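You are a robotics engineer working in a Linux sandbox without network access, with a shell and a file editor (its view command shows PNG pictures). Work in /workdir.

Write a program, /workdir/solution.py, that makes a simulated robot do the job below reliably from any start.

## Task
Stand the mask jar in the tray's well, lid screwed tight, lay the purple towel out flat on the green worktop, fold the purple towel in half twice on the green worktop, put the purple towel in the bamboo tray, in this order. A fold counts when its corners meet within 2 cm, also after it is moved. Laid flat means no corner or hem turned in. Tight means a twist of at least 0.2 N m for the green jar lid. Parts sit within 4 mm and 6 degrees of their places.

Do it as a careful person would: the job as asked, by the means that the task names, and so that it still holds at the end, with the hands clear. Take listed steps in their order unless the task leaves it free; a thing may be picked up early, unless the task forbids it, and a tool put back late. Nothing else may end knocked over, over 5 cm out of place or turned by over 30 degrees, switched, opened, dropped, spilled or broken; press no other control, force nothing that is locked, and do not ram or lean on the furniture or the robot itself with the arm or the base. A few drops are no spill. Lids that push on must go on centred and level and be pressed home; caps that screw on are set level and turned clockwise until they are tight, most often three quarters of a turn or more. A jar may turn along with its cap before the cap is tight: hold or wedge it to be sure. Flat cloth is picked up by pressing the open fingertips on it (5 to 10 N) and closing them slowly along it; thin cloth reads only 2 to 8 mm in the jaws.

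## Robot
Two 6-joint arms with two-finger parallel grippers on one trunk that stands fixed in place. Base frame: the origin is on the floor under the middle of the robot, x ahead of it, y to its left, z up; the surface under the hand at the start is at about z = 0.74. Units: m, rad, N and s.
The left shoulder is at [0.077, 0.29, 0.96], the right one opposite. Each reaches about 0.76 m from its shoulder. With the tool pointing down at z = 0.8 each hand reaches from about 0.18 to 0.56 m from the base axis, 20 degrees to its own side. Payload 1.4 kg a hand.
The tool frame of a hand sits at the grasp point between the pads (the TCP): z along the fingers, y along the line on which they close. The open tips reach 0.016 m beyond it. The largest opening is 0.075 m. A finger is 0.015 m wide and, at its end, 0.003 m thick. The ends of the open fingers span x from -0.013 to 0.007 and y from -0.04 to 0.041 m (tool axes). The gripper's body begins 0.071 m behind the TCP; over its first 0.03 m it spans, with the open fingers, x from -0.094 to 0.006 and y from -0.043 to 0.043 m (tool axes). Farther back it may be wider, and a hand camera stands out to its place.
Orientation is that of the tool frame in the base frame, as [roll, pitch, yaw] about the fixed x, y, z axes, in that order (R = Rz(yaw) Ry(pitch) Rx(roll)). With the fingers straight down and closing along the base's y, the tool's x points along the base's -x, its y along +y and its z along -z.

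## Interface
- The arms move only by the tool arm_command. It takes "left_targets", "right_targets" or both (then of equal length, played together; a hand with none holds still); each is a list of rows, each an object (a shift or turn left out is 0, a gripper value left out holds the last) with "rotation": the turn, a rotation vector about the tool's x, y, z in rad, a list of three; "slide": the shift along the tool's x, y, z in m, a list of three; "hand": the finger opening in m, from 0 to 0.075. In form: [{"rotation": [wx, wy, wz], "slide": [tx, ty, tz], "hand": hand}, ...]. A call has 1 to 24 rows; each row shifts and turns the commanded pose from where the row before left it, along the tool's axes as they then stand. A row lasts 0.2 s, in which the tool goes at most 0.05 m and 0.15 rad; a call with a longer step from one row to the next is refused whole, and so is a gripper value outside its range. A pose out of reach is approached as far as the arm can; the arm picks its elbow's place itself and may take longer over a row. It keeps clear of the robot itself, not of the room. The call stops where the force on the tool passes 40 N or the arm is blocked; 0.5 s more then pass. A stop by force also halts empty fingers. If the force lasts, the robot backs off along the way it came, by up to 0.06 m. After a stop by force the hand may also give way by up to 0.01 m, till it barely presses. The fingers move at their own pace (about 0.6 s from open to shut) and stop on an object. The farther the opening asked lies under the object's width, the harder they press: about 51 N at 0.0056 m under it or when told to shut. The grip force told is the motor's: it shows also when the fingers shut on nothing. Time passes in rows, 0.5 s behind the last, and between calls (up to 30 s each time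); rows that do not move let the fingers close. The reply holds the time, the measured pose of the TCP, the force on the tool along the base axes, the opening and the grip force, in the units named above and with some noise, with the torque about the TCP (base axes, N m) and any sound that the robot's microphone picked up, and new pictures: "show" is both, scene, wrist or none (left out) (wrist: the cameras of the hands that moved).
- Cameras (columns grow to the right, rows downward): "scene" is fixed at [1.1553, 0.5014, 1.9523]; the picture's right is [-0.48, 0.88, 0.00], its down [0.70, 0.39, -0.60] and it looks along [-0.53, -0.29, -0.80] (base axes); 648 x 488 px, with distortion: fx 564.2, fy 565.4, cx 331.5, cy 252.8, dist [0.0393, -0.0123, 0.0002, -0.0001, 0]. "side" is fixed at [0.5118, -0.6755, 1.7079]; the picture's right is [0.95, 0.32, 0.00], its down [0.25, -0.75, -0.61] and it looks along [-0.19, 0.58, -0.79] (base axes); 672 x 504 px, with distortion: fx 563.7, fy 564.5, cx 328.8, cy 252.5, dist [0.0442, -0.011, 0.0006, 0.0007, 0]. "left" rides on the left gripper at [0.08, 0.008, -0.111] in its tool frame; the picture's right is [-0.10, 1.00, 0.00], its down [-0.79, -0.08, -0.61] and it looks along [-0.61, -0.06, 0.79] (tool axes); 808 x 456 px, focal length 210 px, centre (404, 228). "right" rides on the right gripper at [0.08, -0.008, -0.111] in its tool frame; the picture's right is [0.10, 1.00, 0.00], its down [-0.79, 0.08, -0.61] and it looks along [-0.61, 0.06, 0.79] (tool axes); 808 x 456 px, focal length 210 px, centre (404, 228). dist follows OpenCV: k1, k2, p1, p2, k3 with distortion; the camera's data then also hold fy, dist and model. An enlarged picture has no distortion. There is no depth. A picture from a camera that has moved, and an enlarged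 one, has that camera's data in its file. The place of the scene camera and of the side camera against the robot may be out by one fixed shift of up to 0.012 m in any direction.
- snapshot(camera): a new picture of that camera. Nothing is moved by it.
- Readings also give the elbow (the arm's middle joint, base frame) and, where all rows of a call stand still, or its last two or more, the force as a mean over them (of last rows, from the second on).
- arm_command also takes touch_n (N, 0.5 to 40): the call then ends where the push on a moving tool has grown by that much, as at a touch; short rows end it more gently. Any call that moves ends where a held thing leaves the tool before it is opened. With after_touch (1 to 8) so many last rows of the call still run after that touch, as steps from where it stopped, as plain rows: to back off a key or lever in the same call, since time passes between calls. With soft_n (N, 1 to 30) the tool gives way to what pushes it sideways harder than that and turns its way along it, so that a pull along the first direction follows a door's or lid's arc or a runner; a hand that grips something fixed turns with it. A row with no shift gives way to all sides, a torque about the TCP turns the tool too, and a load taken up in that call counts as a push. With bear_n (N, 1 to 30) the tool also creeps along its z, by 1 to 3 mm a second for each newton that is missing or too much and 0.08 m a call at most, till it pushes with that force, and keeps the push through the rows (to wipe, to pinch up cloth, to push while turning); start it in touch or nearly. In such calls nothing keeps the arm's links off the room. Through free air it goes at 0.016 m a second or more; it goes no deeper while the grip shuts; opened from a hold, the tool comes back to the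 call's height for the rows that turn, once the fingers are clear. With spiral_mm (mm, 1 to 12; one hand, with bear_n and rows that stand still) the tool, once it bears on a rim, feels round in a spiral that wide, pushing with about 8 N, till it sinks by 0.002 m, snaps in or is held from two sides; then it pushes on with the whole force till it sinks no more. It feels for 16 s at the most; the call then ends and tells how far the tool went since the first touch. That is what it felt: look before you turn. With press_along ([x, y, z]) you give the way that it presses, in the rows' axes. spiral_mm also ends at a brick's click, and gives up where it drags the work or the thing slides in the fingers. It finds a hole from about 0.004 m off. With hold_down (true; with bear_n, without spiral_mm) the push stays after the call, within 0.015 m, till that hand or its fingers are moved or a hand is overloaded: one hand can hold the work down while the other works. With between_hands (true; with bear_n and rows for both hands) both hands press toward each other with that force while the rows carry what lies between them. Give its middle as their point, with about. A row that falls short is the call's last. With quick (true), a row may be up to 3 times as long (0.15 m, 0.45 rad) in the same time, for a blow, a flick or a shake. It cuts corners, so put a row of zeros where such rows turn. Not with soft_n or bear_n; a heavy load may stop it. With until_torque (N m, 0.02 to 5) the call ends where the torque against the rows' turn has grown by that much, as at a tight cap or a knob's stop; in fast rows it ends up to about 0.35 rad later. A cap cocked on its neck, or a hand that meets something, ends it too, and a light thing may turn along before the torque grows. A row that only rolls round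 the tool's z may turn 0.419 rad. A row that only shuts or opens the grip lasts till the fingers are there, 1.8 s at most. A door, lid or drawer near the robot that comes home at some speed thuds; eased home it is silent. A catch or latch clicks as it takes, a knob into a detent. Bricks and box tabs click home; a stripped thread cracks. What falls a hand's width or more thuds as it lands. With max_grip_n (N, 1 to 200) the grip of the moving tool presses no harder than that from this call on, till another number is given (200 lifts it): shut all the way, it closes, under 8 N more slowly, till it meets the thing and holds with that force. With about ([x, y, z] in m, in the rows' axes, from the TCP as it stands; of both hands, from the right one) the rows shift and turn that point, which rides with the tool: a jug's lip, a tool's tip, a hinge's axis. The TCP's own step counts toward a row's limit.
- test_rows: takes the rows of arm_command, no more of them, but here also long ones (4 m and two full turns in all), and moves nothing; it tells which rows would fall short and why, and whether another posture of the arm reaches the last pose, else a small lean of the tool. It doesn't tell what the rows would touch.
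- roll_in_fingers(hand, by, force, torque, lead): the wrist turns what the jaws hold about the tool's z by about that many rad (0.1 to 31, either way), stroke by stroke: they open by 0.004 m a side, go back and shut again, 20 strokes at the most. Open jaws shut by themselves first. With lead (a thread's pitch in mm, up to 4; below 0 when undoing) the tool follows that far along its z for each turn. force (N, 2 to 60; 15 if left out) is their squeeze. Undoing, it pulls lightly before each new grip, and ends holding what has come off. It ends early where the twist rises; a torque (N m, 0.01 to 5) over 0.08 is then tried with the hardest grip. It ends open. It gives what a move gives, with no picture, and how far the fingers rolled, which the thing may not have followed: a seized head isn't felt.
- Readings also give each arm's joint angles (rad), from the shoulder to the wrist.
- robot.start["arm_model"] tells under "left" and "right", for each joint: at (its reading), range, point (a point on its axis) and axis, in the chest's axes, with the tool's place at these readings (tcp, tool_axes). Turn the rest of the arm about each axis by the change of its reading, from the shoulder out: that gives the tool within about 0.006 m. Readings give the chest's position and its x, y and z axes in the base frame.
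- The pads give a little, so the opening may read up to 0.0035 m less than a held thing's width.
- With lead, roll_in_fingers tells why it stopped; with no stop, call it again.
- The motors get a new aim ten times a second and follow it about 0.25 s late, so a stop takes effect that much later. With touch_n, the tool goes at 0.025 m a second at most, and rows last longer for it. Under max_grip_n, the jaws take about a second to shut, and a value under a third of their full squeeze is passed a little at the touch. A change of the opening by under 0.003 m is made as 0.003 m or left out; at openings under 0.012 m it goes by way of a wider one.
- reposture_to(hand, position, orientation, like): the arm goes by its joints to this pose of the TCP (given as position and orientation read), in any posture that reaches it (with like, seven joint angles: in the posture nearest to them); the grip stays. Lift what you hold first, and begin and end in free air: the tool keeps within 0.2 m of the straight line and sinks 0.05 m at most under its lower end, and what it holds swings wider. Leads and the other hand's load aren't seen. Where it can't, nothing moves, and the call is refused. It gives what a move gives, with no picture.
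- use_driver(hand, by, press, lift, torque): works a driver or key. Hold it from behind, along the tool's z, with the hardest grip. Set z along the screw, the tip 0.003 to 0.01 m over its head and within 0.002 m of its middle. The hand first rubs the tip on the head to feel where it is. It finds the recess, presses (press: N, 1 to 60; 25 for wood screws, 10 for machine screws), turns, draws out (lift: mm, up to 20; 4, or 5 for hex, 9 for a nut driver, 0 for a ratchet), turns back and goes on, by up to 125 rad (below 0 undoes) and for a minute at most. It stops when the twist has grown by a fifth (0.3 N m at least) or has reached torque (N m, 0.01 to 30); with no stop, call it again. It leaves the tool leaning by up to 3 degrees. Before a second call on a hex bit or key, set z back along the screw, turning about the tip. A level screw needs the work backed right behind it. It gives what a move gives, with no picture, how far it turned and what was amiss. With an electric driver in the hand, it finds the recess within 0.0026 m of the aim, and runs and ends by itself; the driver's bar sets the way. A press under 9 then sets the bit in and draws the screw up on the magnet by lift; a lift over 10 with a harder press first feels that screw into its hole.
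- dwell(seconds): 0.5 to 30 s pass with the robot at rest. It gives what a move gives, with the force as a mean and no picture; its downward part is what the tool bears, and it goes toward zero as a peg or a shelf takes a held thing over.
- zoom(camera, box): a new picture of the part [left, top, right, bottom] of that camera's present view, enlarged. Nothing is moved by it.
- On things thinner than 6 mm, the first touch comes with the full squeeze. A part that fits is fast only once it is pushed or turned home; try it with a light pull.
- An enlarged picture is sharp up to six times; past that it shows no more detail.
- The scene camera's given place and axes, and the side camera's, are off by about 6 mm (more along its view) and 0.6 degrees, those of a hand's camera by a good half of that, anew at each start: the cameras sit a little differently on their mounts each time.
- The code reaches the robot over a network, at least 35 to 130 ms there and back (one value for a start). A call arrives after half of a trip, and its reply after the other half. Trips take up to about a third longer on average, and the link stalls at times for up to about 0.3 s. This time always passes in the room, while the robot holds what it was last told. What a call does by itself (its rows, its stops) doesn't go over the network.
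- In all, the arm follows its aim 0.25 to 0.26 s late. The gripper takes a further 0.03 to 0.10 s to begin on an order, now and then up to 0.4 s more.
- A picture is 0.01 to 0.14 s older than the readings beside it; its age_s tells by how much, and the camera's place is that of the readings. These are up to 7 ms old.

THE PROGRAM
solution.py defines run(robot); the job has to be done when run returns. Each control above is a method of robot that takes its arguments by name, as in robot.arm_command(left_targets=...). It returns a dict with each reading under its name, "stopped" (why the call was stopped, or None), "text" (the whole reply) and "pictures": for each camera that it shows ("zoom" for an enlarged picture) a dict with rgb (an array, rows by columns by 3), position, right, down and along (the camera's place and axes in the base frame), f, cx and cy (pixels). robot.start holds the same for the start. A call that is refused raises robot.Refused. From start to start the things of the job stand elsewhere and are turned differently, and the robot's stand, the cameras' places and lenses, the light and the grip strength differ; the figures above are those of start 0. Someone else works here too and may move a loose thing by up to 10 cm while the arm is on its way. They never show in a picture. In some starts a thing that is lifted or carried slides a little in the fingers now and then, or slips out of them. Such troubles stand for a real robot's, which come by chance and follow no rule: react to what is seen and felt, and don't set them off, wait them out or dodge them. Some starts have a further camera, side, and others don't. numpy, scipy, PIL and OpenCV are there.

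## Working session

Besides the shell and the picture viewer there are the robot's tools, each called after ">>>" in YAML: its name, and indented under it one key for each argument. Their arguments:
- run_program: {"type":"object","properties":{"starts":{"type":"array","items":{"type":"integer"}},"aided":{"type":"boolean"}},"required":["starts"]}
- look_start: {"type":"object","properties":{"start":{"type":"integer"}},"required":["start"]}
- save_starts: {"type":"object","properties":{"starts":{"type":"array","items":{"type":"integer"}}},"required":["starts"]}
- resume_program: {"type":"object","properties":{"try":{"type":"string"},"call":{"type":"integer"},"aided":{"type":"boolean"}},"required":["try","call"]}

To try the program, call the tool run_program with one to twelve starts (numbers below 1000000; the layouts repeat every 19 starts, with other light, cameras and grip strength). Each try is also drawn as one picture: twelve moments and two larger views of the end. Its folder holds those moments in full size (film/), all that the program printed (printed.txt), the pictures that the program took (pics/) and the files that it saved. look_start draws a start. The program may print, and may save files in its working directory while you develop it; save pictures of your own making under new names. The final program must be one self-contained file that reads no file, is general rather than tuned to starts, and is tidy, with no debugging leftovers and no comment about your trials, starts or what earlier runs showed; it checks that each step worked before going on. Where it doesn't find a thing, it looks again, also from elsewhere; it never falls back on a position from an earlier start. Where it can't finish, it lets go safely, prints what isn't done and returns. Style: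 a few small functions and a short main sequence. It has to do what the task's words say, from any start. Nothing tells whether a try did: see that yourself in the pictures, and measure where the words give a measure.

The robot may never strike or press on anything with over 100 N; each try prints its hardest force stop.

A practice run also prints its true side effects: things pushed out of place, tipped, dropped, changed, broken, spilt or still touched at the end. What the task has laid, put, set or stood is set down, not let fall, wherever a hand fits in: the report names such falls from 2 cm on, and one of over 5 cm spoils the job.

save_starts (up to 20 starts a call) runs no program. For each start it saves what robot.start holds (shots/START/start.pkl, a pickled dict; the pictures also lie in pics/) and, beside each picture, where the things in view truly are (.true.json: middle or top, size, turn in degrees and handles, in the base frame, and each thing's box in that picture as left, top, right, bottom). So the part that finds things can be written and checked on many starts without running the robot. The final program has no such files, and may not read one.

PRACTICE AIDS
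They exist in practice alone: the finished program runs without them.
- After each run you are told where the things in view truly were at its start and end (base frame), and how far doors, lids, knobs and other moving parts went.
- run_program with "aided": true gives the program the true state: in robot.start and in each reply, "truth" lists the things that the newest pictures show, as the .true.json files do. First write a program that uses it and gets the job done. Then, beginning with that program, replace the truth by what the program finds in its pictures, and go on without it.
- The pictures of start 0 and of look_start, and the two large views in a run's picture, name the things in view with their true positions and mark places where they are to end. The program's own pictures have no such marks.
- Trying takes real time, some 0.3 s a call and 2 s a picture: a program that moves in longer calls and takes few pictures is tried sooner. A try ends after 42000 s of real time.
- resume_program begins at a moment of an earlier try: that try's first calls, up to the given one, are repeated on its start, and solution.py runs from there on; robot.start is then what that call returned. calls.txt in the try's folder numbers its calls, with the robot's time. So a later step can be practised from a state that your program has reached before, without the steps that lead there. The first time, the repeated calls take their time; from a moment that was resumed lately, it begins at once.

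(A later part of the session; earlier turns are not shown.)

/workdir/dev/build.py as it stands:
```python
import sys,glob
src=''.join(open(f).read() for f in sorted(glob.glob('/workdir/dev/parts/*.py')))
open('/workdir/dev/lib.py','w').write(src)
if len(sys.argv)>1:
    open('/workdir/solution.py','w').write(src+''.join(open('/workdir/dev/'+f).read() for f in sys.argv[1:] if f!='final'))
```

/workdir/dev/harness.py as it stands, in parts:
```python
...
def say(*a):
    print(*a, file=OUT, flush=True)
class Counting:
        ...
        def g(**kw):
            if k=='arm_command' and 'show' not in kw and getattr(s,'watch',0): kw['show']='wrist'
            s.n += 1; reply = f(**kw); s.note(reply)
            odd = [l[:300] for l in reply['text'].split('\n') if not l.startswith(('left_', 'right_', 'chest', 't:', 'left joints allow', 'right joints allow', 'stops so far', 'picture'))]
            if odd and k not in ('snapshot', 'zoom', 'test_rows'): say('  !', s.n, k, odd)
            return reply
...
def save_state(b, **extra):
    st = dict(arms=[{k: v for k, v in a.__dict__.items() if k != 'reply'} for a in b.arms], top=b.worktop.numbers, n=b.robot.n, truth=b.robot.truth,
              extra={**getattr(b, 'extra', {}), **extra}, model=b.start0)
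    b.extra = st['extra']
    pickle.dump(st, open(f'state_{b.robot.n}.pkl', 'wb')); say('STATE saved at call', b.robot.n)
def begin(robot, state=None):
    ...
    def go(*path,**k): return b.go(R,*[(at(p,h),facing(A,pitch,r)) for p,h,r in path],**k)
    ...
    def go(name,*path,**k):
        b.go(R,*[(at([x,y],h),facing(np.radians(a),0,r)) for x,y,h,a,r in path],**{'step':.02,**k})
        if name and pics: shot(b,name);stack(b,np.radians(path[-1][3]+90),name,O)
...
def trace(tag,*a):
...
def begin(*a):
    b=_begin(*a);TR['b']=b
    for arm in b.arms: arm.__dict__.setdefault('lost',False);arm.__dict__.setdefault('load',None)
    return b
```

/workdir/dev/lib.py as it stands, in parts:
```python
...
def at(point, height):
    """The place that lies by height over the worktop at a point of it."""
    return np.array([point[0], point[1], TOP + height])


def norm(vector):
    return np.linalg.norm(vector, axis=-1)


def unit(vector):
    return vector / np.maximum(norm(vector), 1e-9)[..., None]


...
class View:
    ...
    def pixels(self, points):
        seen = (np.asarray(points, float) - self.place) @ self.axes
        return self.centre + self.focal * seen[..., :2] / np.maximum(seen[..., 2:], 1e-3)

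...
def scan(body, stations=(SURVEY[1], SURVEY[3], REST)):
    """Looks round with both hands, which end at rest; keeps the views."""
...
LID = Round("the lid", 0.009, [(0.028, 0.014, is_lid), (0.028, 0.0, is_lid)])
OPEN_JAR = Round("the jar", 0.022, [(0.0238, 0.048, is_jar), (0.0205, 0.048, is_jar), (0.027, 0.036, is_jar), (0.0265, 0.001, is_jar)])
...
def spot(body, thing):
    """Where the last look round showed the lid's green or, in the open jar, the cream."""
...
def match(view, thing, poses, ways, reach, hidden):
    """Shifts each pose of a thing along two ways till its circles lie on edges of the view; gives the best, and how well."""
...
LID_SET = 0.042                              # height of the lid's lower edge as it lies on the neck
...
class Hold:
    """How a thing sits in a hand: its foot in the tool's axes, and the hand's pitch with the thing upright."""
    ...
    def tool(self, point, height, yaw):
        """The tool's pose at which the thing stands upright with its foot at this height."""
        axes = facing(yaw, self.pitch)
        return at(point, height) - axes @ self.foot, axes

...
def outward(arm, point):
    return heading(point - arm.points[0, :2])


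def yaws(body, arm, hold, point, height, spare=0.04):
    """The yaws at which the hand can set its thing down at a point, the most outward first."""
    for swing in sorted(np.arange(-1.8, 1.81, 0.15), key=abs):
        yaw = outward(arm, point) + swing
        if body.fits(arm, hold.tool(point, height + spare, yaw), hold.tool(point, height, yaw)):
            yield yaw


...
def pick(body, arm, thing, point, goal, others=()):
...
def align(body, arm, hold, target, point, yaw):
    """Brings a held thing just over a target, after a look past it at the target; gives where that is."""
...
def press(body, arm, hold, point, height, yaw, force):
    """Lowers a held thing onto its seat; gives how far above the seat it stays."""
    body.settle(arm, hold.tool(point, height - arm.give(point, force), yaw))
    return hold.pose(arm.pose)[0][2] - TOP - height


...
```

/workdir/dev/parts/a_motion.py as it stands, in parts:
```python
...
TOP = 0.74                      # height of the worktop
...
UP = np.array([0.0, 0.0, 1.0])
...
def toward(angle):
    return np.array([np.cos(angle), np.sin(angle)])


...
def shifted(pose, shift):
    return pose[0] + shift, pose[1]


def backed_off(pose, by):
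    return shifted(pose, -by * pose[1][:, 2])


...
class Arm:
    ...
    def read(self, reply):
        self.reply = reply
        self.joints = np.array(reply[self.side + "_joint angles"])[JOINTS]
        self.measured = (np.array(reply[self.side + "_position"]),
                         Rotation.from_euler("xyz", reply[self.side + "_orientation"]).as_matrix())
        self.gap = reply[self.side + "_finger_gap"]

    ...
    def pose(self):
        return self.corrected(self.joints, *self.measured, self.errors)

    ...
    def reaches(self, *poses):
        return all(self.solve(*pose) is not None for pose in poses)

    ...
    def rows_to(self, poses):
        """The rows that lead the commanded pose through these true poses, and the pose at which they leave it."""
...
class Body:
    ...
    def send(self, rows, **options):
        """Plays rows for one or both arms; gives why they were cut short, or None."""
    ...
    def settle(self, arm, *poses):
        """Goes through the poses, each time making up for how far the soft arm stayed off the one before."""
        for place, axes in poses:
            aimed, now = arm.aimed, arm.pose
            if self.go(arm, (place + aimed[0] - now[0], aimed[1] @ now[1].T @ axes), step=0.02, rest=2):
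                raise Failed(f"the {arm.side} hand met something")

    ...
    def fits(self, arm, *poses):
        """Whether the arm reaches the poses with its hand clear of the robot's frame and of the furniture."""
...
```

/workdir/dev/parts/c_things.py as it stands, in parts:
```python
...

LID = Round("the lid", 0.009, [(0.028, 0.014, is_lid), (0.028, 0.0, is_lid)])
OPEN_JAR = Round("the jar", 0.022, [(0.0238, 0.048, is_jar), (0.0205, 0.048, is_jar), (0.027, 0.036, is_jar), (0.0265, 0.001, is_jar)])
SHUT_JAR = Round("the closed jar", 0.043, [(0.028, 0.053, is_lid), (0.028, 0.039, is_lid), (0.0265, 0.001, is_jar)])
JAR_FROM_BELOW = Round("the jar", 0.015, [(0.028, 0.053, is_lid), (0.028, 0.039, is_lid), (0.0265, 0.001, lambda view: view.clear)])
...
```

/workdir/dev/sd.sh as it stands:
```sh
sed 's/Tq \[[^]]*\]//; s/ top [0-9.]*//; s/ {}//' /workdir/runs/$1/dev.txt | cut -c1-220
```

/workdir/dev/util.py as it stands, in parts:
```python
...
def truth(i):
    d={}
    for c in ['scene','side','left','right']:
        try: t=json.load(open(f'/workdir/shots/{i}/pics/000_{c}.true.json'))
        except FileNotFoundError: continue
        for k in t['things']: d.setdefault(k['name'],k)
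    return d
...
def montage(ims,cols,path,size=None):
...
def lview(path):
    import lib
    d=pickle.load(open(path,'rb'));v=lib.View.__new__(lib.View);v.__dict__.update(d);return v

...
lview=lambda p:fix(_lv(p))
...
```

View /workdir/pics/m.png

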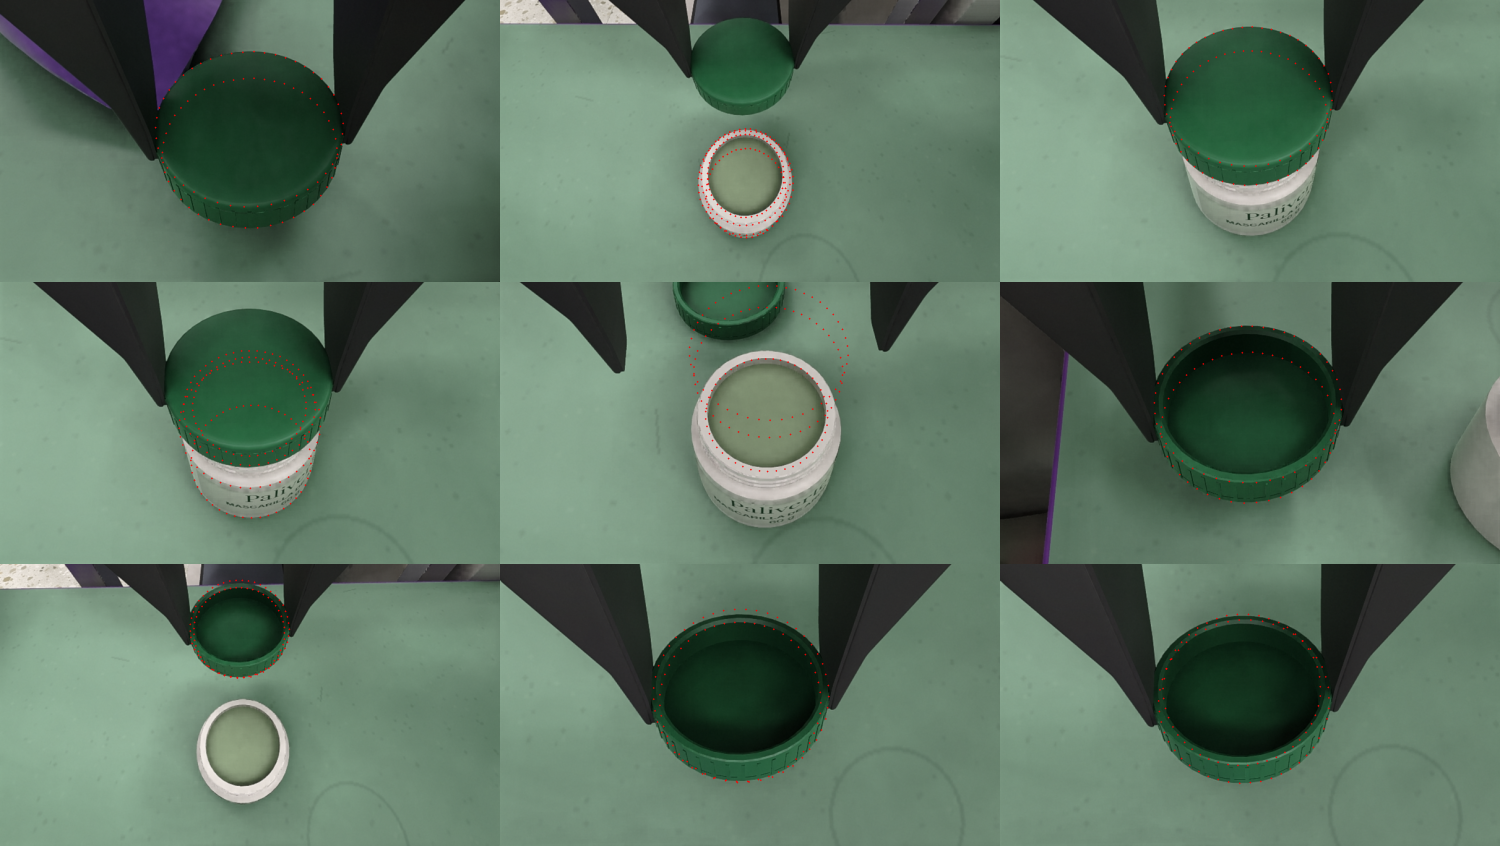

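```bash
cd /workdir/dev && for s in 29 30 33 34 35 36 37; do echo == $s; sh sd.sh 050_start$s | grep -B1 -A3 " second" | grep -v "^--" | cut -c1-130; sh sd.sh 050_start$s | grep "turned 6\|turned [45]\|FAILED\|seated\|step"; done
```

```text
== 29
30 measure [m6] the jar [451.3 244.    0. ] 0.09214 0.89
30 second [ 0.  -1.5] [0.9 0.2 2.4]
31 aligned [-0.1 -0.4  0.7]
32 lid above seat -0.004992
34 turned 3.00 p [451.7 246.7  59.6] [0.03, -0.1, -1.31] F [2.9, -2.0, 8.9] tz 0.09 gap 0.0539
12 step [359. 292.] 0.005
48 turned 6.00 p [453.2 248.   49.9] [0.0, 0.01, -1.33] F [0.3, -2.4, 15.9] tz 0.08 gap 0.0543
54 step [470. 316.] 0.05
100 step [305. -74.] 0.045
== 30
52 measure [m9] the jar [448.8 237.2   0. ] 0.09566 0.85
52 second [-0.2 -2.3] [-0.3 -0.2  3.6]
53 aligned [ 0.9 -1.   1.3]
54 lid above seat -0.0007024
56 turned 3.00 p [455.9 247.3  66.2] [0.04, -0.01, -1.34] F [-1.6, 0.3, 10.3] tz 0.01 gap 0.0542
12 step [263. 157.] 0.01
33 step [263. 157.] 0.01
67 FAILED the fingers missed the closed jar
73 step [446. 322.] 0.01
94 step [452. 331.] 0.015
112 FAILED the jar isn't where it was seen
124 step [455. 331.] 0.015
142 FAILED the jar isn't where it was seen
== 33
51 measure [m9] the jar [449.8 328.5   0. ] 0.08718 0.82
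51 second [ 0.2 -1.8] [-0.6 -0.4  4.3]
52 aligned [-2.4 -0.1 -1.8]
53 lid above seat -0.004168
55 turned 3.00 p [452.9 324.5  57.2] [0.02, -0.04, -1.11] F [2.2, -1.9, 10.8] tz 0.08 gap 0.0543
136 measure [m22] the well [ 574.5 -349.7    0. ] 0.13 1.00
136 second [ 1.  -1.7] [ 1.5 -0.4  8.3]
137 aligned [2.  0.7 1.4]
139 seated 0.00125
145 step [ 620. -350.] 0.05
12 step [446. 220.] 0.01
33 step [446. 220.] 0.01
69 turned 6.00 p [454.9 322.2  48.8] [0.02, 0.0, -1.13] F [-0.3, -2.0, 17.4] tz 0.06 gap 0.054
75 step [476. 322.] 0.045
118 step [314. -35.] 0.045
139 seated 0.00125
145 step [ 620. -350.] 0.05
== 34
60 measure [m10] the jar [438.  389.5   0. ] 0.07181 0.83
60 second [ 1.  -3.2] [-1.2 -2.7  2.8]
61 aligned [-0.9 -2.4 -0.7]
62 lid above seat -0.005473
64 turned 3.00 p [436.3 396.3  57.6] [-0.0, 0.02, -0.95] F [1.0, -0.1, 9.8] tz 0.03 gap 0.0542
146 measure [m23] the well [ 558.5 -300.5    0. ] 0.16 1.00
146 second [1.8 0.2] [-0.3  0.6  3.5]
147 aligned [2.  0.2 5. ]
149 seated -0.001106
155 step [ 596. -287.] 0.05
12 step [497. 322.] 0.005
15 FAILED the jar isn't where it was seen
21 step [497. 322.] 0.005
42 step [500. 322.] 0.005
78 turned 6.00 p [436.4 404.8  47.8] [0.0, 0.02, -0.93] F [1.2, -0.4, 16.1] tz 0.11 gap 0.0542
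84 step [461. 484.] 0.045
128 step [281. -32.] 0.045
149 seated -0.001106
155 step [ 596. -287.] 0.05
== 35
30 measure [m6] the jar [366.  341.7   0. ] 0.07213 0.86
30 second [ 0.3 -0.5] [-0.7 -1.3  4.4]
31 aligned [ 0.8 -0.4  0.6]
32 lid above seat -0.0009884
34 turned 3.00 p [362.  350.7  60.5] [-0.03, 0.05, -1.04] F [0.1, -0.2, 4.4] tz 0.05 gap 0.0541
116 measure [m19] the well [ 470.9 -246.1    0. ] 0.23 0.99
116 second [-0.5  1. ] [1.3 0.4 6.3]
117 aligned [ 0.3  0.6 -1.2]
119 seated -0.003399
125 step [ 497. -329.] 0.05
12 step [239. 478.] 0.005
48 turned 6.00 p [363.  351.2  49.8] [0.0, 0.0, -1.04] F [-0.2, 0.1, 13.1] tz 0.04 gap 0.0542
54 step [374. 439.] 0.05
98 step [284. -32.] 0.045
119 seated -0.003399
125 step [ 497. -329.] 0.05
== 36
51 measure [m9] the jar [450.  299.5   0. ] 0.07572 0.86
51 second [0.8 0.8] [-1.6 -0.8  3.2]
52 aligned [-0.9 -0.4  0.3]
53 lid above seat -0.000134
55 turned 3.00 p [458.1 299.   61.6] [0.03, -0.01, -1.18] F [1.2, -0.3, 11.7] tz 0.1 gap 0.0546
137 measure [m22] the well [ 466.  -295.1    0. ] 0.23 1.00
137 second [-0.3  0.8] [ 0.9  0.6 10.1]
138 aligned [ 1.   0.4 -0. ]
140 seated -0.002843
146 step [ 491. -386.] 0.055
12 step [251. 325.] 0.005
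33 step [251. 325.] 0.005
69 turned 6.00 p [459.6 300.   48.2] [0.0, 0.01, -1.2] F [0.5, -2.2, 17.8] tz 0.08 gap 0.0546
75 step [479. 370.] 0.05
119 step [278. -29.] 0.045
140 seated -0.002843
146 step [ 491. -386.] 0.055
== 37
72 measure [m12] the jar [449. 289.   0.] 0.06498 0.90
72 second [-0.2 -0.8] [-0.5 -0.9  2.6]
73 aligned [-1.1 -0.3 -0.8]
74 lid above seat -0.0004628
76 turned 3.00 p [475.2 301.   62.6] [0.2, -0.18, -1.23] F [-0.1, 1.9, 6.4] tz 0.06 gap 0.0541
132 measure [m22] the jar [440.3 369.3   0. ] 0.08053 0.88
132 second [ 0.3 -2.2] [1.3 0.1 5.9]
133 aligned [ 0.3 -0.   0.2]
134 lid above seat -0.005955
136 turned 3.00 p [439.7 371.6  58. ] [0.01, -0.01, -1.0] F [1.1, -2.2, 9.9] tz 0.08 gap 0.0544
221 measure [m35] the well [ 470.7 -295.8    0. ] 0.23 1.00
221 second [0.  0.5] [ 2.  -0.5  4.5]
222 aligned [-3.  -0.4 -4.8]
224 seated -0.00229
230 step [ 494. -383.] 0.05
12 step [584. 412.] 0.005
33 step [584. 412.] 0.005
43 FAILED the left hand can't reach [0.6 0.4 0.8]
54 step [587. 412.] 0.005
87 FAILED the fingers missed the closed jar
93 step [440. 277.] 0.01
114 step [440. 277.] 0.01
150 turned 6.00 p [441.2 371.2  49.9] [0.01, 0.01, -1.0] F [0.1, -1.8, 15.1] tz 0.05 gap 0.0539
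156 step [458. 379.] 0.045
203 step [281. -29.] 0.045
224 seated -0.00229
230 step [ 494. -383.] 0.05
```

```bash
cd /workdir/runs/050_start30; ls film | head -20; sed -n 50,60p calls.txt | cut -c1-200
```

```text
00_0s.png
01_19s.png
02_38s.png
03_55s.png
04_66s.png
05_84s.png
06_103s.png
07_126s.png
08_141s.png
09_167s.png
10_188s.png
11_210s.png
50 85.3 s arm_command
51 85.3 s snapshot
52 85.4 s zoom
53 86.9 s arm_command
54 88.3 s arm_command
55 93.7 s arm_command
56 94.7 s arm_command
57 95.6 s arm_command
58 96.5 s arm_command
59 97.7 s arm_command
60 103.2 s arm_command
```

```bash
cd /workdir/dev && python3 - <<'E'
import re
s=open('harness.py').read()
s=s.replace("if k != 'reply'} for a in b.arms]","if k not in('reply','load')} for a in b.arms]")
open('harness.py','w').write(s)
E
cat > exp47.py <<'E'
def tr(b,tag):
    b.robot.snapshot(camera='left');T=b.robot.truth
    l,j=np.array(T['green jar lid']['centre']),np.array(T['mask jar']['centre'])
    say('   TRUE',tag,'lid-jar',(l-j)*1e3,'jar',j*1e3,'tilt',T['green jar lid']['tilt'],T['mask jar']['tilt'])
def run(robot):
    b=begin(robot,'/workdir/runs/050_start30/state_9.pkl');arm=b.left
    scan(b);lid=spot(b,LID);jar=spot(b,OPEN_JAR)
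    hold = pick(b, arm, LID, lid, (jar, LID_SET), [jar])
    yaw = max(yaws(b, arm, hold, jar, LID_SET))
    jar = align(b, arm, hold, OPEN_JAR, jar, yaw);tr(b,'aligned')
    save_state(b,hold=(hold.pitch,hold.foot),jar=jar,yaw=yaw)
    for d in (0,-.002,-.004,.002,.004):
        p=jar+d*toward(yaw)
        b.settle(arm,*(hold.tool(p,h,yaw) for h in(.058,.053,.050)));tr(b,f'above {d}')
        a=press(b,arm,hold,p,LID_SET,yaw,5);trace('pressed',a,arm);tr(b,'pressed')
        b.go(arm,hold.tool(p,.056,yaw),step=.01)
E
python3 build.py harness.py exp47.py
```

```text
(no output)
```

>>> resume_program:
  try: "050_start30"
  call: 33
  aided: true

```text
start 30: the program ran to its end; ended at 128 s after 59 calls; force stops 0; side effects: fa lid is still touched; picture: runs/051_start30/film.png
truly, at the start (base frame, m): mask jar middle [0.498, 0.17, 0.764], turned 72.0 degrees; green jar lid middle [0.252, 0.165, 0.747], turned -137.0 degrees; purple towel middle [0.394, 0.081, 0.764], its own corners [[0.312, 0.024, 0.743], [0.472, -0.017, 0.743], [0.531, 0.095, 0.743], [0.301, 0.04, 0.759]], 26% lying open; green worktop top [0.435, -0.062, 0.74], turned -90.0 degrees; tray top [0.301, -0.397, 0.745], turned -90.0 degrees; bamboo tray middle [0.337, -0.397, 0.753], turned -90.0 degrees
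truly, at the end (base frame, m): mask jar middle [0.4, 0.256, 0.768], turned 36.0 degrees; green jar lid middle [0.402, 0.256, 0.793], turned 18.0 degrees; purple towel middle [0.394, 0.081, 0.764], its own corners [[0.312, 0.024, 0.743], [0.472, -0.017, 0.743], [0.531, 0.095, 0.743], [0.301, 0.04, 0.759]], 26% lying open; green worktop top [0.435, -0.062, 0.74], turned -90.0 degrees; tray top [0.301, -0.397, 0.745], turned -90.0 degrees; tester wipe middle [0.404, 0.467, 0.804], its own corners [[0.373, 0.5, 0.803], [0.375, 0.44, 0.803], [0.435, 0.434, 0.803], [0.433, 0.494, 0.803]], 100% lying open; bamboo tray middle [0.337, -0.397, 0.753], turned -90.0 degrees; blush compact middle [0.305, 0.52, 0.805], turned -90.0 degrees; compact lid middle [0.305, 0.52, 0.814], turned to -0.0 degrees (shut 0.0, open 115.0); glass cloth middle [0.538, 0.538, 0.803], its own corners [[0.459, 0.61, 0.804], [0.467, 0.462, 0.803], [0.614, 0.467, 0.803], [0.606, 0.615, 0.803]], 100% lying open; stray mascara middle [0.395, 0.58, 0.86], turned 0.0 degrees; pink scent flask middle [0.275, -0.683, 0.774], turned -85.0 degrees; tester brush middle [0.338, 0.637, 0.808], turned 86.0 degrees; atomiser pump middle [0.425, -0.703, 0.782], turned -90.0 degrees; purple scent flask middle [0.291, -0.753, 0.774], turned -87.0 degrees; tester brush middle [0.338, 0.677, 0.808], turned 86.0 degrees
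truly, parts that move: compact lid turns from 0 (shut) to 115 (open) degrees: -0 at the start, -0 to -0 on the way, -0 at the end
```

```bash
cd /workdir/dev && sh sd.sh 051_start30 | cut -c1-170
```

```text
12 pick the lid 0 -1.06
15 measure [m1] the lid [261.5 156.    0. ] 0.21 0.76
18 at p [260.6 158.8  19.1] [0.0, 0.0, -1.06] F [0.3, 0.3, 0.6] tz 0.02 gap 0.0749 [260.5 157.7  19. ]
22 hold [m2] the lid [225.3 162.   21.6] 0.43 -0.0006573 [-2.9 -0.  19.1]
22 held -0.0006573 [-5.9 -0.  25.1]
26 hold [m3] the lid [414.4 298.   55.9] 0.33 -0.0006573 [-5.9 -0.  25.1]
26 held -0.0006573 [-6.6 -0.  25.9]
26 measure [m4] the jar [447.3 239.8   0. ] 0.32 0.87
31 hold [m5] the lid [448.7 240.3  53.5] 0.47 -0.0006573 [-6.6 -0.  25.9]
31 held -0.0006573 [-6.1 -0.  25.6]
31 measure [m6] the jar [449. 238.   0.] 0.09843 0.86
31 second [ 1.8 -1.8] [1.5 0.6 5.5]
32 aligned [-0.4  0.8  1.9]
   TRUE aligned lid-jar [-2. -2. 40.] jar [437. 249. 764.] tilt 1 0
STATE saved at call 33
   TRUE above 0 lid-jar [-1. -1. 43.] jar [437. 249. 764.] tilt 1 0
38 pressed -0.005969 p [447.8 235.9  61.7] [0.02, -0.0, 1.66] F [-0.5, -0.5, -0.2] tz -0.01 gap 0.0542
   TRUE pressed lid-jar [-1.  0. 25.] jar [437. 249. 765.] tilt 2 2
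   TRUE above -0.002 lid-jar [-1. -1. 25.] jar [438. 248. 781.] tilt 2 2
45 pressed -0.006219 p [446.1 233.5  61.4] [0.01, -0.0, 1.66] F [-0.2, 0.3, 1.6] tz 0.02 gap 0.0542
   TRUE pressed lid-jar [ 0. -1. 24.] jar [434. 248. 765.] tilt 1 1
   TRUE above -0.004 lid-jar [ 0.  0. 25.] jar [433. 245. 779.] tilt 1 1
52 pressed -0.006232 p [447.9 231.2  61.4] [0.01, -0.0, 1.66] F [-0.6, 0.1, 0.6] tz -0.02 gap 0.0542
   TRUE pressed lid-jar [-1.  0. 25.] jar [436. 245. 765.] tilt 1 1
   TRUE above 0.002 lid-jar [-1.  0. 25.] jar [435. 251. 781.] tilt 1 1
59 pressed -0.006188 p [446.  237.2  61.5] [0.01, -0.0, 1.67] F [1.1, 0.1, 2.0] tz -0.02 gap 0.0542
   TRUE pressed lid-jar [ 0.  0. 25.] jar [434. 250. 765.] tilt 2 2
   TRUE above 0.004 lid-jar [-1. -1. 25.] jar [435. 253. 780.] tilt 1 1
66 pressed -0.006692 p [446.  239.5  61. ] [0.0, -0.01, 1.67] F [-1.0, -0.2, 1.3] tz -0.01 gap 0.0542
   TRUE pressed lid-jar [ 0.  0. 25.] jar [434. 253. 764.] tilt 1 1
```

```bash
cd /workdir/dev && python3 build.py && cat > v13.py <<'E'
import re,glob
from util import *
import lib
from lib import *
print(truth(13)['green jar lid'],truth(13)['mask jar'])
def edgefit(v,centre,r,h,side,test):
    # radial offset of strongest edge along the visible silhouette part of the circle
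    ang=np.linspace(0,2*np.pi,90,endpoint=False);out=np.c_[np.cos(ang),np.sin(ang),0*ang]
    toc=unit((v.place-at(centre,0))*[1,1,0]);sel=(out@toc*side)>.3
    out=out[sel];steps=np.arange(-.003,.0031,.0001)
    logs=np.log(cv2.GaussianBlur(v.rgb.astype(np.float32),(0,0),1)+20)
    P=v.pixels(at(centre,h)+out[:,None]*(r+steps)[None,:,None]).astype(np.float32)
    L=cv2.remap(logs,P,None,cv2.INTER_LINEAR);g=norm(L[:,4:]-L[:,:-4])
    return out,r+steps[2:-2][g.argmax(1)]
for run in sorted(glob.glob('/workdir/runs/050_start*')):
    for l in open(run+'/dev.txt'):
        m=re.match(r'\d+ measure \[(m\d+)\] the lid \[\s*([\d.-]+)\s+([\d.-]+)',l)
        if not m: continue
        v=lview(f'{run}/{m[1]}.view');c=np.array([float(m[2]),float(m[3])])/1e3
        o1,r1=edgefit(v,c,.028,.014,-1,None);o2,r2=edgefit(v,c,.028,0,1,None)
        toc=unit((v.place-at(c,0))*[1,1,0]);
        def f(o,r):
            k=o@toc;return [round(np.median(r[abs(k)>.85])*1e3,1),round(np.median(r[abs(k)<.6])*1e3,1)]
        print(run[-2:],m[1],'far top',f(o1,r1),'near bottom',f(o2,r2),'cam',((v.place-at(c,0))*1e3).round())
E
python3 v13.py; python3 - <<'E'
import sys;sys.path.insert(0,'/workdir/dev')
from util import *
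v=lview('/workdir/runs/050_start30/m5.view');a=v.rgb[::-1,::-1]
v=lview('/workdir/runs/050_start30/m15.view');b=v.rgb[::-1,::-1]
montage([np.clip((x[:,150:660]/255.)**.6*255,0,255).astype(np.uint8) for x in(a,b)],2,'/workdir/pics/m.png')
E
```

```text
{'name': 'green jar lid', 'centre': [0.495, 0.354, 0.747], 'size': [0.056, 0.056, 0.014], 'yaw': 57.0, 'tilt': 0, 'foot_top_z': [0.74, 0.754], 'box': [507, 398, 545, 435]} {'name': 'mask jar', 'centre': [0.328, 0.376, 0.764], 'size': [0.054, 0.054, 0.048], 'yaw': -78.0, 'tilt': 0, 'foot_top_z': [0.74, 0.788], 'box': [520, 303, 558, 343]}
29 m1 far top [np.float64(26.3), np.float64(26.7)] near bottom [np.float64(28.0), np.float64(27.7)] cam [-79.   7. 161.]
30 m4 far top [np.float64(25.6), np.float64(25.9)] near bottom [np.float64(27.8), np.float64(27.5)] cam [-36.  78. 164.]
30 m14 far top [np.float64(25.9), np.float64(26.6)] near bottom [np.float64(27.8), np.float64(27.8)] cam [-78.  22. 167.]
30 m21 far top [np.float64(25.8), np.float64(26.4)] near bottom [np.float64(27.7), np.float64(27.7)] cam [-79.  20. 168.]
33 m4 far top [np.float64(27.2), np.float64(27.3)] near bottom [np.float64(27.7), np.float64(27.8)] cam [-81.  24. 163.]
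34 m5 far top [np.float64(27.5), np.float64(27.3)] near bottom [np.float64(27.6), np.float64(27.5)] cam [-87.   7. 158.]
35 m1 far top [np.float64(25.7), np.float64(26.2)] near bottom [np.float64(27.6), np.float64(27.6)] cam [-80.   4. 160.]
36 m4 far top [np.float64(25.7), np.float64(26.3)] near bottom [np.float64(28.0), np.float64(27.7)] cam [-36. -73. 157.]
37 m4 far top [np.float64(27.3), np.float64(27.4)] near bottom [np.float64(27.4), np.float64(27.4)] cam [ 10.  80. 163.]
37 m7 far top [np.float64(27.4), np.float64(27.4)] near bottom [np.float64(27.5), np.float64(27.1)] cam [-113.  -14.  140.]
37 m17 far top [np.float64(26.5), np.float64(26.8)] near bottom [np.float64(27.8), np.float64(27.0)] cam [-72. -28. 160.]
```

View /workdir/pics/m.png

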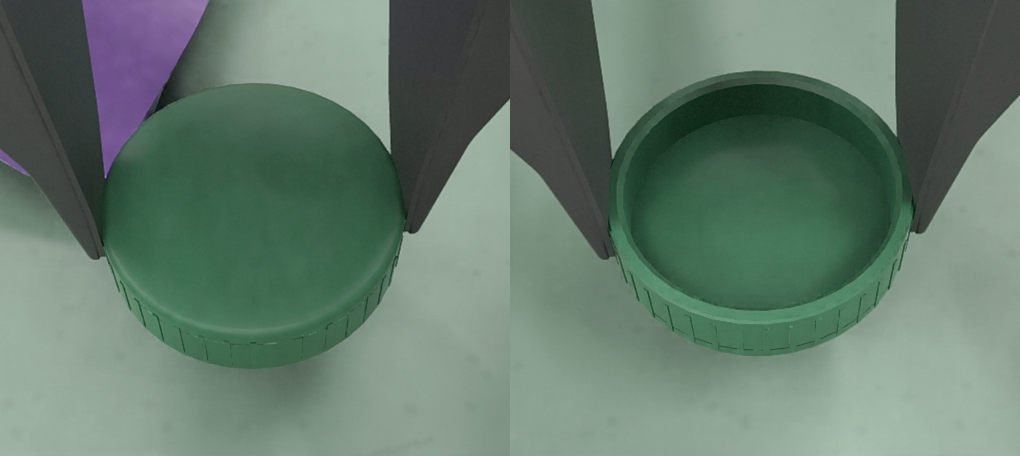

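```bash
cd /workdir/dev && python3 - <<'E'
s=open('parts/c_things.py').read()
s=s.replace('[(0.028, 0.014, is_lid), (0.028, 0.0, is_lid)]','[(0.0271, 0.0128, is_lid), (0.0275, 0.0, is_lid)]')
s=s.replace('[(0.028, 0.053, is_lid), (0.028, 0.039, is_lid),','[(0.0271, 0.052, is_lid), (0.0275, 0.039, is_lid),')
open('parts/c_things.py','w').write(s)
s=open('harness.py').read()
s=s.replace("    T=b.robot.truth\n    if getattr(b.robot,'watch',0)","    if tag=='step': save_state(b,tight=b.tight)\n    T=b.robot.truth\n    if getattr(b.robot,'watch',0)")
s+='''
def tr(b,tag):
    b.robot.snapshot(camera='left');T=b.robot.truth
    l,j=np.array(T['green jar lid']['centre']),np.array(T['mask jar']['centre'])
    say('   TRUE',tag,'lid-jar',(l-j)*1e3,'jar',j*1e3,'tilt',T['green jar lid']['tilt'],T['mask jar']['tilt'])
'''
open('harness.py','w').write(s)
E
cat > exp47.py <<'E'
def run(robot):
    b=begin(robot,'/workdir/runs/050_start29/state_9.pkl');arm=b.left
    scan(b);lid=spot(b,LID);jar=spot(b,OPEN_JAR)
    hold = pick(b, arm, LID, lid, (jar, LID_SET), [jar])
    yaw = max(yaws(b, arm, hold, jar, LID_SET))
    jar = align(b, arm, hold, OPEN_JAR, jar, yaw);tr(b,'aligned')
    save_state(b,hold=(hold.pitch,hold.foot),jar=jar,yaw=yaw)
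    for d in (.006,-.006,.004,-.004,.003,-.003,.002,-.002):
        p=jar+d*toward(yaw)
        b.settle(arm,*(hold.tool(p,h,yaw) for h in(.056,.053,.050)));tr(b,f'above {d}')
        a=press(b,arm,hold,p,LID_SET,yaw,3);trace('pressed',a,arm);tr(b,'pressed')
        b.go(arm,hold.tool(p,.056,yaw),step=.01)
        if a<.003: break
E
python3 build.py harness.py exp47.py
```

```text
(no output)
```

>>> resume_program:
  try: "050_start29"
  call: 9
  aided: true

```text
start 29: the program ran to its end; ended at 100 s after 79 calls; force stops 0; side effects: fa lid is still touched; picture: runs/052_start29/film.png
truly, at the start (base frame, m): mask jar middle [0.444, 0.243, 0.764], turned 123.0 degrees; green jar lid middle [0.353, 0.292, 0.747], turned 148.0 degrees; purple towel middle [0.441, 0.039, 0.766], its own corners [[0.352, 0.016, 0.743], [0.477, -0.083, 0.743], [0.558, 0.067, 0.755], [0.346, 0.032, 0.777]], 25% lying open; green worktop top [0.535, -0.012, 0.74], turned -90.0 degrees; tray top [0.401, -0.348, 0.745], turned -90.0 degrees; compact lid middle [0.405, 0.57, 0.814], turned to -0.0 degrees (shut 0.0, open 115.0); blush compact middle [0.405, 0.57, 0.805], turned -90.0 degrees; tester wipe middle [0.504, 0.517, 0.804], its own corners [[0.473, 0.55, 0.803], [0.475, 0.49, 0.803], [0.535, 0.484, 0.803], [0.533, 0.544, 0.803]], 100% lying open; stray mascara middle [0.495, 0.63, 0.86], turned 0.0 degrees; tester brush middle [0.438, 0.687, 0.808], turned 86.0 degrees; bamboo tray middle [0.437, -0.348, 0.753], turned -90.0 degrees; tester brush middle [0.438, 0.727, 0.808], turned 86.0 degrees; glass cloth middle [0.638, 0.588, 0.803], its own corners [[0.559, 0.66, 0.804], [0.567, 0.512, 0.803], [0.714, 0.517, 0.803], [0.706, 0.665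, 0.803]], 100% lying open
truly, at the end (base frame, m): mask jar middle [0.439, 0.242, 0.769], turned 124.0 degrees; green jar lid middle [0.44, 0.242, 0.794], turned -111.0 degrees; purple towel middle [0.441, 0.039, 0.766], its own corners [[0.352, 0.016, 0.743], [0.477, -0.083, 0.743], [0.558, 0.067, 0.755], [0.346, 0.032, 0.777]], 25% lying open; green worktop top [0.535, -0.012, 0.74], turned -90.0 degrees; tray top [0.401, -0.348, 0.745], turned -90.0 degrees; tester wipe middle [0.504, 0.517, 0.804], its own corners [[0.473, 0.55, 0.803], [0.475, 0.49, 0.803], [0.535, 0.484, 0.803], [0.533, 0.544, 0.803]], 100% lying open; bamboo tray middle [0.437, -0.348, 0.753], turned -90.0 degrees; pink scent flask middle [0.375, -0.633, 0.774], turned -85.0 degrees; blush compact middle [0.405, 0.57, 0.805], turned -90.0 degrees; compact lid middle [0.405, 0.57, 0.814], turned to -0.0 degrees (shut 0.0, open 115.0); purple scent flask middle [0.391, -0.703, 0.774], turned -87.0 degrees; stray mascara middle [0.495, 0.63, 0.86], turned 0.0 degrees; glass cloth middle [0.638, 0.588, 0.803], its own corners [[0.559, 0.66, 0.804], [0.567, 0.512, 0.803], [0.714, 0.517, 0.803], [0.706, 0.665, 0.803]], 100% lying open; atomiser pump middle [0.525, -0.653, 0.782], turned -90.0 degrees; atomiser pump middle [0.525, -0.703, 0.782], turned -90.0 degrees; teal scent flask middle [0.383, -0.772, 0.774], turned -97.0 degrees
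truly, parts that move: compact lid turns from 0 (shut) to 115 (open) degrees: -0 at the start, -0 to -0 on the way, -0 at the end
```

```bash
cd /workdir/dev && sh sd.sh 052_start29 | cut -c1-170
```

```text
12 pick the lid 0 -0.02675
15 measure [m1] the lid [360.2 292.5   0. ] 0.33 0.95
18 at p [359.5 292.8  20. ] [0.0, 0.0, -0.02] F [0.2, 0.5, 1.2] tz -0.01 gap 0.075 [358.3 292.6  19. ]
22 hold [m2] the lid [357.1 292.   21.9] 0.30 0.001633 [-0.8 -0.  20. ]
22 held -0.02337 [ 0.2  0.  19. ]
25 hold [m3] the lid [447.  299.7  66.8] 0.40 -0.02337 [ 0.2  0.  19. ]
25 held -0.02337 [ 0.2 -0.  20.2]
25 measure [m4] the jar [451.2 245.2   0. ] 0.25 0.76
30 hold [m5] the lid [451.  244.2  51.7] 0.42 -0.02337 [ 0.2 -0.  20.2]
30 held -0.02337 [ 1.   0.  19.2]
30 measure [m6] the jar [451.  243.5   0. ] 0.08259 0.86
30 second [-0.3 -1.8] [-0.3 -1.1  3.7]
31 aligned [-0.  -0.8  1. ]
   TRUE aligned lid-jar [ 1.  1. 31.] jar [444. 243. 764.] tilt 1 0
STATE saved at call 32
   TRUE above 0.006 lid-jar [ 1.  7. 35.] jar [444. 243. 764.] tilt 1 0
37 pressed 0.007337 p [453.6 252.1  68.5] [0.02, -0.03, 1.67] F [2.1, 0.5, 6.5] tz 0.01 gap 0.0537
   TRUE pressed lid-jar [ 3.  7. 31.] jar [444. 243. 764.] tilt 1 0
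   TRUE above -0.006 lid-jar [ 3. -4. 34.] jar [444. 243. 764.] tilt 0 0
44 pressed 0.006801 p [453.3 240.3  68. ] [0.01, -0.03, 1.67] F [0.8, 1.0, 8.4] tz -0.05 gap 0.0537
   TRUE pressed lid-jar [ 3. -4. 31.] jar [444. 243. 764.] tilt 0 0
   TRUE above 0.004 lid-jar [ 1.  6. 34.] jar [444. 243. 764.] tilt 0 0
51 pressed 0.006575 p [451.3 250.7  67.8] [0.01, -0.03, 1.67] F [-0.9, -0.3, 4.7] tz 0.0 gap 0.0537
   TRUE pressed lid-jar [ 1.  5. 31.] jar [444. 243. 764.] tilt 1 0
   TRUE above -0.004 lid-jar [ 3. -2. 35.] jar [444. 243. 764.] tilt 0 0
58 pressed 0.006714 p [453.6 243.   67.9] [0.01, -0.02, 1.67] F [-1.8, 0.1, 7.1] tz -0.02 gap 0.0537
   TRUE pressed lid-jar [ 3. -2. 31.] jar [444. 243. 764.] tilt 0 0
   TRUE above 0.003 lid-jar [ 0.  4. 34.] jar [444. 243. 764.] tilt 0 0
65 pressed 0.006695 p [451.8 248.4  67.9] [0.01, -0.03, 1.67] F [3.5, 2.4, 6.4] tz -0.11 gap 0.0537
   TRUE pressed lid-jar [ 1.  4. 31.] jar [444. 243. 764.] tilt 1 0
   TRUE above -0.003 lid-jar [ 2. -1. 35.] jar [444. 243. 764.] tilt 0 0
72 pressed 0.006398 p [452.6 243.9  67.6] [0.01, -0.03, 1.67] F [-2.9, 1.5, 8.4] tz -0.02 gap 0.0537
   TRUE pressed lid-jar [ 2. -1. 31.] jar [444. 243. 764.] tilt 0 0
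   TRUE above 0.002 lid-jar [ 0.  4. 34.] jar [444. 243. 764.] tilt 1 0
79 pressed 0.006592 p [452.4 248.7  67.8] [0.01, -0.03, 1.67] F [-1.5, 0.4, 5.9] tz -0.01 gap 0.0537
   TRUE pressed lid-jar [ 2.  4. 31.] jar [444. 243. 764.] tilt 1 0
   TRUE above -0.002 lid-jar [ 2. -1. 36.] jar [444. 243. 764.] tilt 0 0
86 pressed 0.000584 p [451.2 245.1  61.8] [0.01, -0.03, 1.67] F [-0.7, 0.1, 4.5] tz 0.03 gap 0.0537
   TRUE pressed lid-jar [ 0.  0. 25.] jar [445. 242. 764.] tilt 0 0
```

```bash
cd /workdir/dev && cat > exp48.py <<'E'
def run(robot):
    b=begin(robot,'/workdir/runs/052_start29/state_32.pkl');arm=b.left
    X=b.extra;hold=Hold(LID,*X['hold']);jar=X['jar'];yaw=X['yaw']
    for d in (-.003,.003,-.005):
        p=jar+d*toward(yaw)
        b.settle(arm,*(hold.tool(p,h,yaw) for h in(.056,.053,.050)));tr(b,f'above {d}')
        b.send({arm:[{}]},bear_n=6,spiral_mm=6,press_along=(-UP@arm.aim[1]).tolist());trace('spiral',hold.pose(arm.pose),arm,b.reply['t']);tr(b,'pressed')
        if hold.pose(arm.pose)[0][2]-TOP<.045: break
        arm.aim=arm.measured
        b.go(arm,hold.tool(p,.056,yaw),step=.01)
E
python3 build.py harness.py exp48.py
```

```text
(no output)
```

>>> resume_program:
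  try: "052_start29"
  call: 32
  aided: true

```text
start 29: the program ran to its end; ended at 117 s after 20 calls; force stops 0; side effects: fa lid is still touched; picture: runs/053_start29/film.png
truly, at the start (base frame, m): mask jar middle [0.444, 0.243, 0.764], turned 123.0 degrees; green jar lid middle [0.353, 0.292, 0.747], turned 148.0 degrees; purple towel middle [0.441, 0.039, 0.766], its own corners [[0.352, 0.016, 0.743], [0.477, -0.083, 0.743], [0.558, 0.067, 0.755], [0.346, 0.032, 0.777]], 25% lying open; green worktop top [0.535, -0.012, 0.74], turned -90.0 degrees; tray top [0.401, -0.348, 0.745], turned -90.0 degrees; compact lid middle [0.405, 0.57, 0.814], turned to -0.0 degrees (shut 0.0, open 115.0); blush compact middle [0.405, 0.57, 0.805], turned -90.0 degrees; tester wipe middle [0.504, 0.517, 0.804], its own corners [[0.473, 0.55, 0.803], [0.475, 0.49, 0.803], [0.535, 0.484, 0.803], [0.533, 0.544, 0.803]], 100% lying open; stray mascara middle [0.495, 0.63, 0.86], turned 0.0 degrees; tester brush middle [0.438, 0.687, 0.808], turned 86.0 degrees; bamboo tray middle [0.437, -0.348, 0.753], turned -90.0 degrees; tester brush middle [0.438, 0.727, 0.808], turned 86.0 degrees; glass cloth middle [0.638, 0.588, 0.803], its own corners [[0.559, 0.66, 0.804], [0.567, 0.512, 0.803], [0.714, 0.517, 0.803], [0.706, 0.665, 0.803]], 100% lying open
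truly, at the end (base frame, m): mask jar middle [0.453, 0.24, 0.765], turned 114.0 degrees; green jar lid middle [0.452, 0.239, 0.79], turned -112.0 degrees; purple towel middle [0.441, 0.039, 0.766], its own corners [[0.352, 0.016, 0.743], [0.477, -0.083, 0.743], [0.558, 0.067, 0.755], [0.346, 0.032, 0.777]], 25% lying open; green worktop top [0.535, -0.012, 0.74], turned -90.0 degrees; tray top [0.401, -0.348, 0.745], turned -90.0 degrees; tester wipe middle [0.504, 0.517, 0.804], its own corners [[0.473, 0.55, 0.803], [0.475, 0.49, 0.803], [0.535, 0.484, 0.803], [0.533, 0.544, 0.803]], 100% lying open; bamboo tray middle [0.437, -0.348, 0.753], turned -90.0 degrees; pink scent flask middle [0.375, -0.633, 0.774], turned -85.0 degrees; blush compact middle [0.405, 0.57, 0.805], turned -90.0 degrees; compact lid middle [0.405, 0.57, 0.814], turned to -0.0 degrees (shut 0.0, open 115.0); purple scent flask middle [0.391, -0.703, 0.774], turned -87.0 degrees; glass cloth middle [0.638, 0.588, 0.803], its own corners [[0.559, 0.66, 0.804], [0.567, 0.512, 0.803], [0.714, 0.517, 0.803], [0.706, 0.665, 0.803]], 100% lying open; stray mascara middle [0.495, 0.63, 0.86], turned 0.0 degrees; atomiser pump middle [0.525, -0.653, 0.782], turned -90.0 degrees; atomiser pump middle [0.525, -0.703, 0.782], turned -90.0 degrees; teal scent flask middle [0.383, -0.772, 0.774], turned -97.0 degrees
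truly, parts that move: compact lid turns from 0 (shut) to 115 (open) degrees: -0 at the start, -0 to -0 on the way, -0 at the end
```

```bash
cd /workdir/dev && cut -c1-600 ../runs/053_start29/dev.txt
```

```text
   TRUE above -0.003 lid-jar [ 4.  0. 35.] jar [444. 243. 764.] tilt 2 0
  ! 37 arm_command ['the left tool went since the first touch: [-0.0024, 0.0026, 0.0008]']
37 spiral [455.4 246.3  49.5] p [453.7 249.1  68.5] [0.08, -0.09, 1.68] F [-1.2, -1.7, 7.1] tz 0.09 gap 0.0539 70.10
   TRUE pressed lid-jar [ 5.  0. 32.] jar [443. 244. 765.] tilt 4 2
   TRUE above 0.003 lid-jar [ 4. -4. 30.] jar [438. 252. 764.] tilt 4 0
  ! 44 arm_command ['the left tool went since the first touch: [-0.0028, 0.0044, 0.002]']
44 spiral [447.2 253.2  49.5] p [445.4 256.   68.5] [0.09, -0.09, 1.67] F [1.9, -1.0, 6.0] tz 0.03 gap 0.0539 93.30
   TRUE pressed lid-jar [ 4. -5. 32.] jar [436. 256. 765.] tilt 3 3
   TRUE above -0.005 lid-jar [ 1.  0. 25.] jar [446. 241. 770.] tilt 2 2
  ! 51 arm_command ['the left tool went since the first touch: [0.003, -0.0015, -0.0009]']
51 spiral [459.  238.5  41.2] p [456.9 240.4  60.2] [0.1, -0.05, 1.69] F [2.0, 0.6, 5.1] tz 0.01 gap 0.0541 117.10
   TRUE pressed lid-jar [-1. -1. 25.] jar [453. 240. 765.] tilt 2 2
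```

```bash
cd /workdir/dev && cat > exp49.py <<'E'
def run(robot):
    b=begin(robot,'/workdir/runs/050_start31/state_9.pkl');arm=b.left
    say(arm.points[0]*1e3,arm.limits*100)
    first=True
    for point in ([.192,.397],[.2,.3],[.2,.2]):
      point=np.array(point);say('point',point*1e3,outward(arm,point))
      for pitch in (-.6,-.3,0,.3):
        line=''
        for sw in np.arange(-1.8,1.81,.3):
            yaw=outward(arm,point)+sw;h=Hold(LID,pitch);p=h.tool(point,0,yaw);q=backed_off(p,.035);r=shifted(q,(TOP+.12-q[0][2])*UP)
            if not arm.reaches(p,q,r): line+=' .  ';continue
            rows=arm.rows_to([r,q,p])[0];t=robot.test_rows(left_targets=rows)
            if first or (sw==-1.8 and pitch==0): say({k:v for k,v in t.items()});first=False
            line+=(' ok' if 'short' not in t['text'] else ' r'+t['text'].split('row ')[1][0])+('+' if b.fits(arm,p,q) else ' ')
        say(pitch,line)
E
python3 build.py harness.py exp49.py
```

```text
(no output)
```

>>> resume_program:
  try: "050_start31"
  call: 9

```text
start 31: the program ran to its end; ended at 28 s after 152 calls; force stops 0; side effects: none; picture: runs/054_start31/film.png
truly, at the start (base frame, m): mask jar middle [0.484, 0.354, 0.764], turned 58.0 degrees; green jar lid middle [0.19, 0.397, 0.747], turned -4.0 degrees; purple towel middle [0.372, 0.141, 0.764], its own corners [[0.296, 0.06, 0.743], [0.467, 0.053, 0.743], [0.499, 0.21, 0.747], [0.288, 0.091, 0.762]], 26% lying open; green worktop top [0.435, 0.038, 0.74], turned -90.0 degrees; tray top [0.301, -0.298, 0.745], turned -90.0 degrees; compact lid middle [0.305, 0.62, 0.814], turned to -0.0 degrees (shut 0.0, open 115.0); blush compact middle [0.305, 0.62, 0.805], turned -90.0 degrees; tester wipe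 middle [0.404, 0.567, 0.804], its own corners [[0.373, 0.6, 0.803], [0.375, 0.54, 0.803], [0.435, 0.534, 0.803], [0.433, 0.594, 0.803]], 100% lying open; stray mascara middle [0.395, 0.68, 0.86], turned 0.0 degrees; tester brush middle [0.338, 0.737, 0.808], turned 86.0 degrees; bamboo tray middle [0.337, -0.298, 0.753], turned -90.0 degrees; tester brush middle [0.338, 0.777, 0.808], turned 86.0 degrees; glass cloth middle [0.538, 0.638, 0.803], its own corners [[0.459, 0.71, 0.804], [0.467, 0.562, 0.803], [0.614, 0.567, 0.803], [0.606, 0.715, 0.803]], 100% lying open
truly, at the end (base frame, m): mask jar middle [0.484, 0.354, 0.764], turned 58.0 degrees; green jar lid middle [0.19, 0.397, 0.747], turned -4.0 degrees; purple towel middle [0.372, 0.141, 0.764], its own corners [[0.296, 0.06, 0.743], [0.467, 0.053, 0.743], [0.499, 0.21, 0.747], [0.288, 0.091, 0.762]], 26% lying open; green worktop top [0.435, 0.038, 0.74], turned -90.0 degrees; tray top [0.301, -0.298, 0.745], turned -90.0 degrees; bamboo tray middle [0.337, -0.298, 0.753], turned -90.0 degrees; tester wipe middle [0.404, 0.567, 0.804], its own corners [[0.373, 0.6, 0.803], [0.375, 0.54, 0.803], [0.435, 0.534, 0.803], [0.433, 0.594, 0.803]], 100% lying open; compact lid middle [0.305, 0.62, 0.814], turned to -0.0 degrees (shut 0.0, open 115.0); pink scent flask middle [0.275, -0.583, 0.774], turned -85.0 degrees; blush compact middle [0.305, 0.62, 0.805], turned -90.0 degrees; atomiser pump middle [0.425, -0.603, 0.782], turned -90.0 degrees; stray mascara middle [0.395, 0.68, 0.86], turned 0.0 degrees; purple scent flask middle [0.291, -0.653, 0.774], turned -87.0 degrees; atomiser pump middle [0.425, -0.653, 0.782], turned -90.0 degrees; pump holder middle [0.425, -0.653, 0.769], turned -90.0 degrees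; atomiser pump middle [0.425, -0.703, 0.782], turned -90.0 degrees
truly, parts that move: compact lid turns from 0 (shut) to 115 (open) degrees: -0 at the start, -0 to -0 on the way, -0 at the end
```

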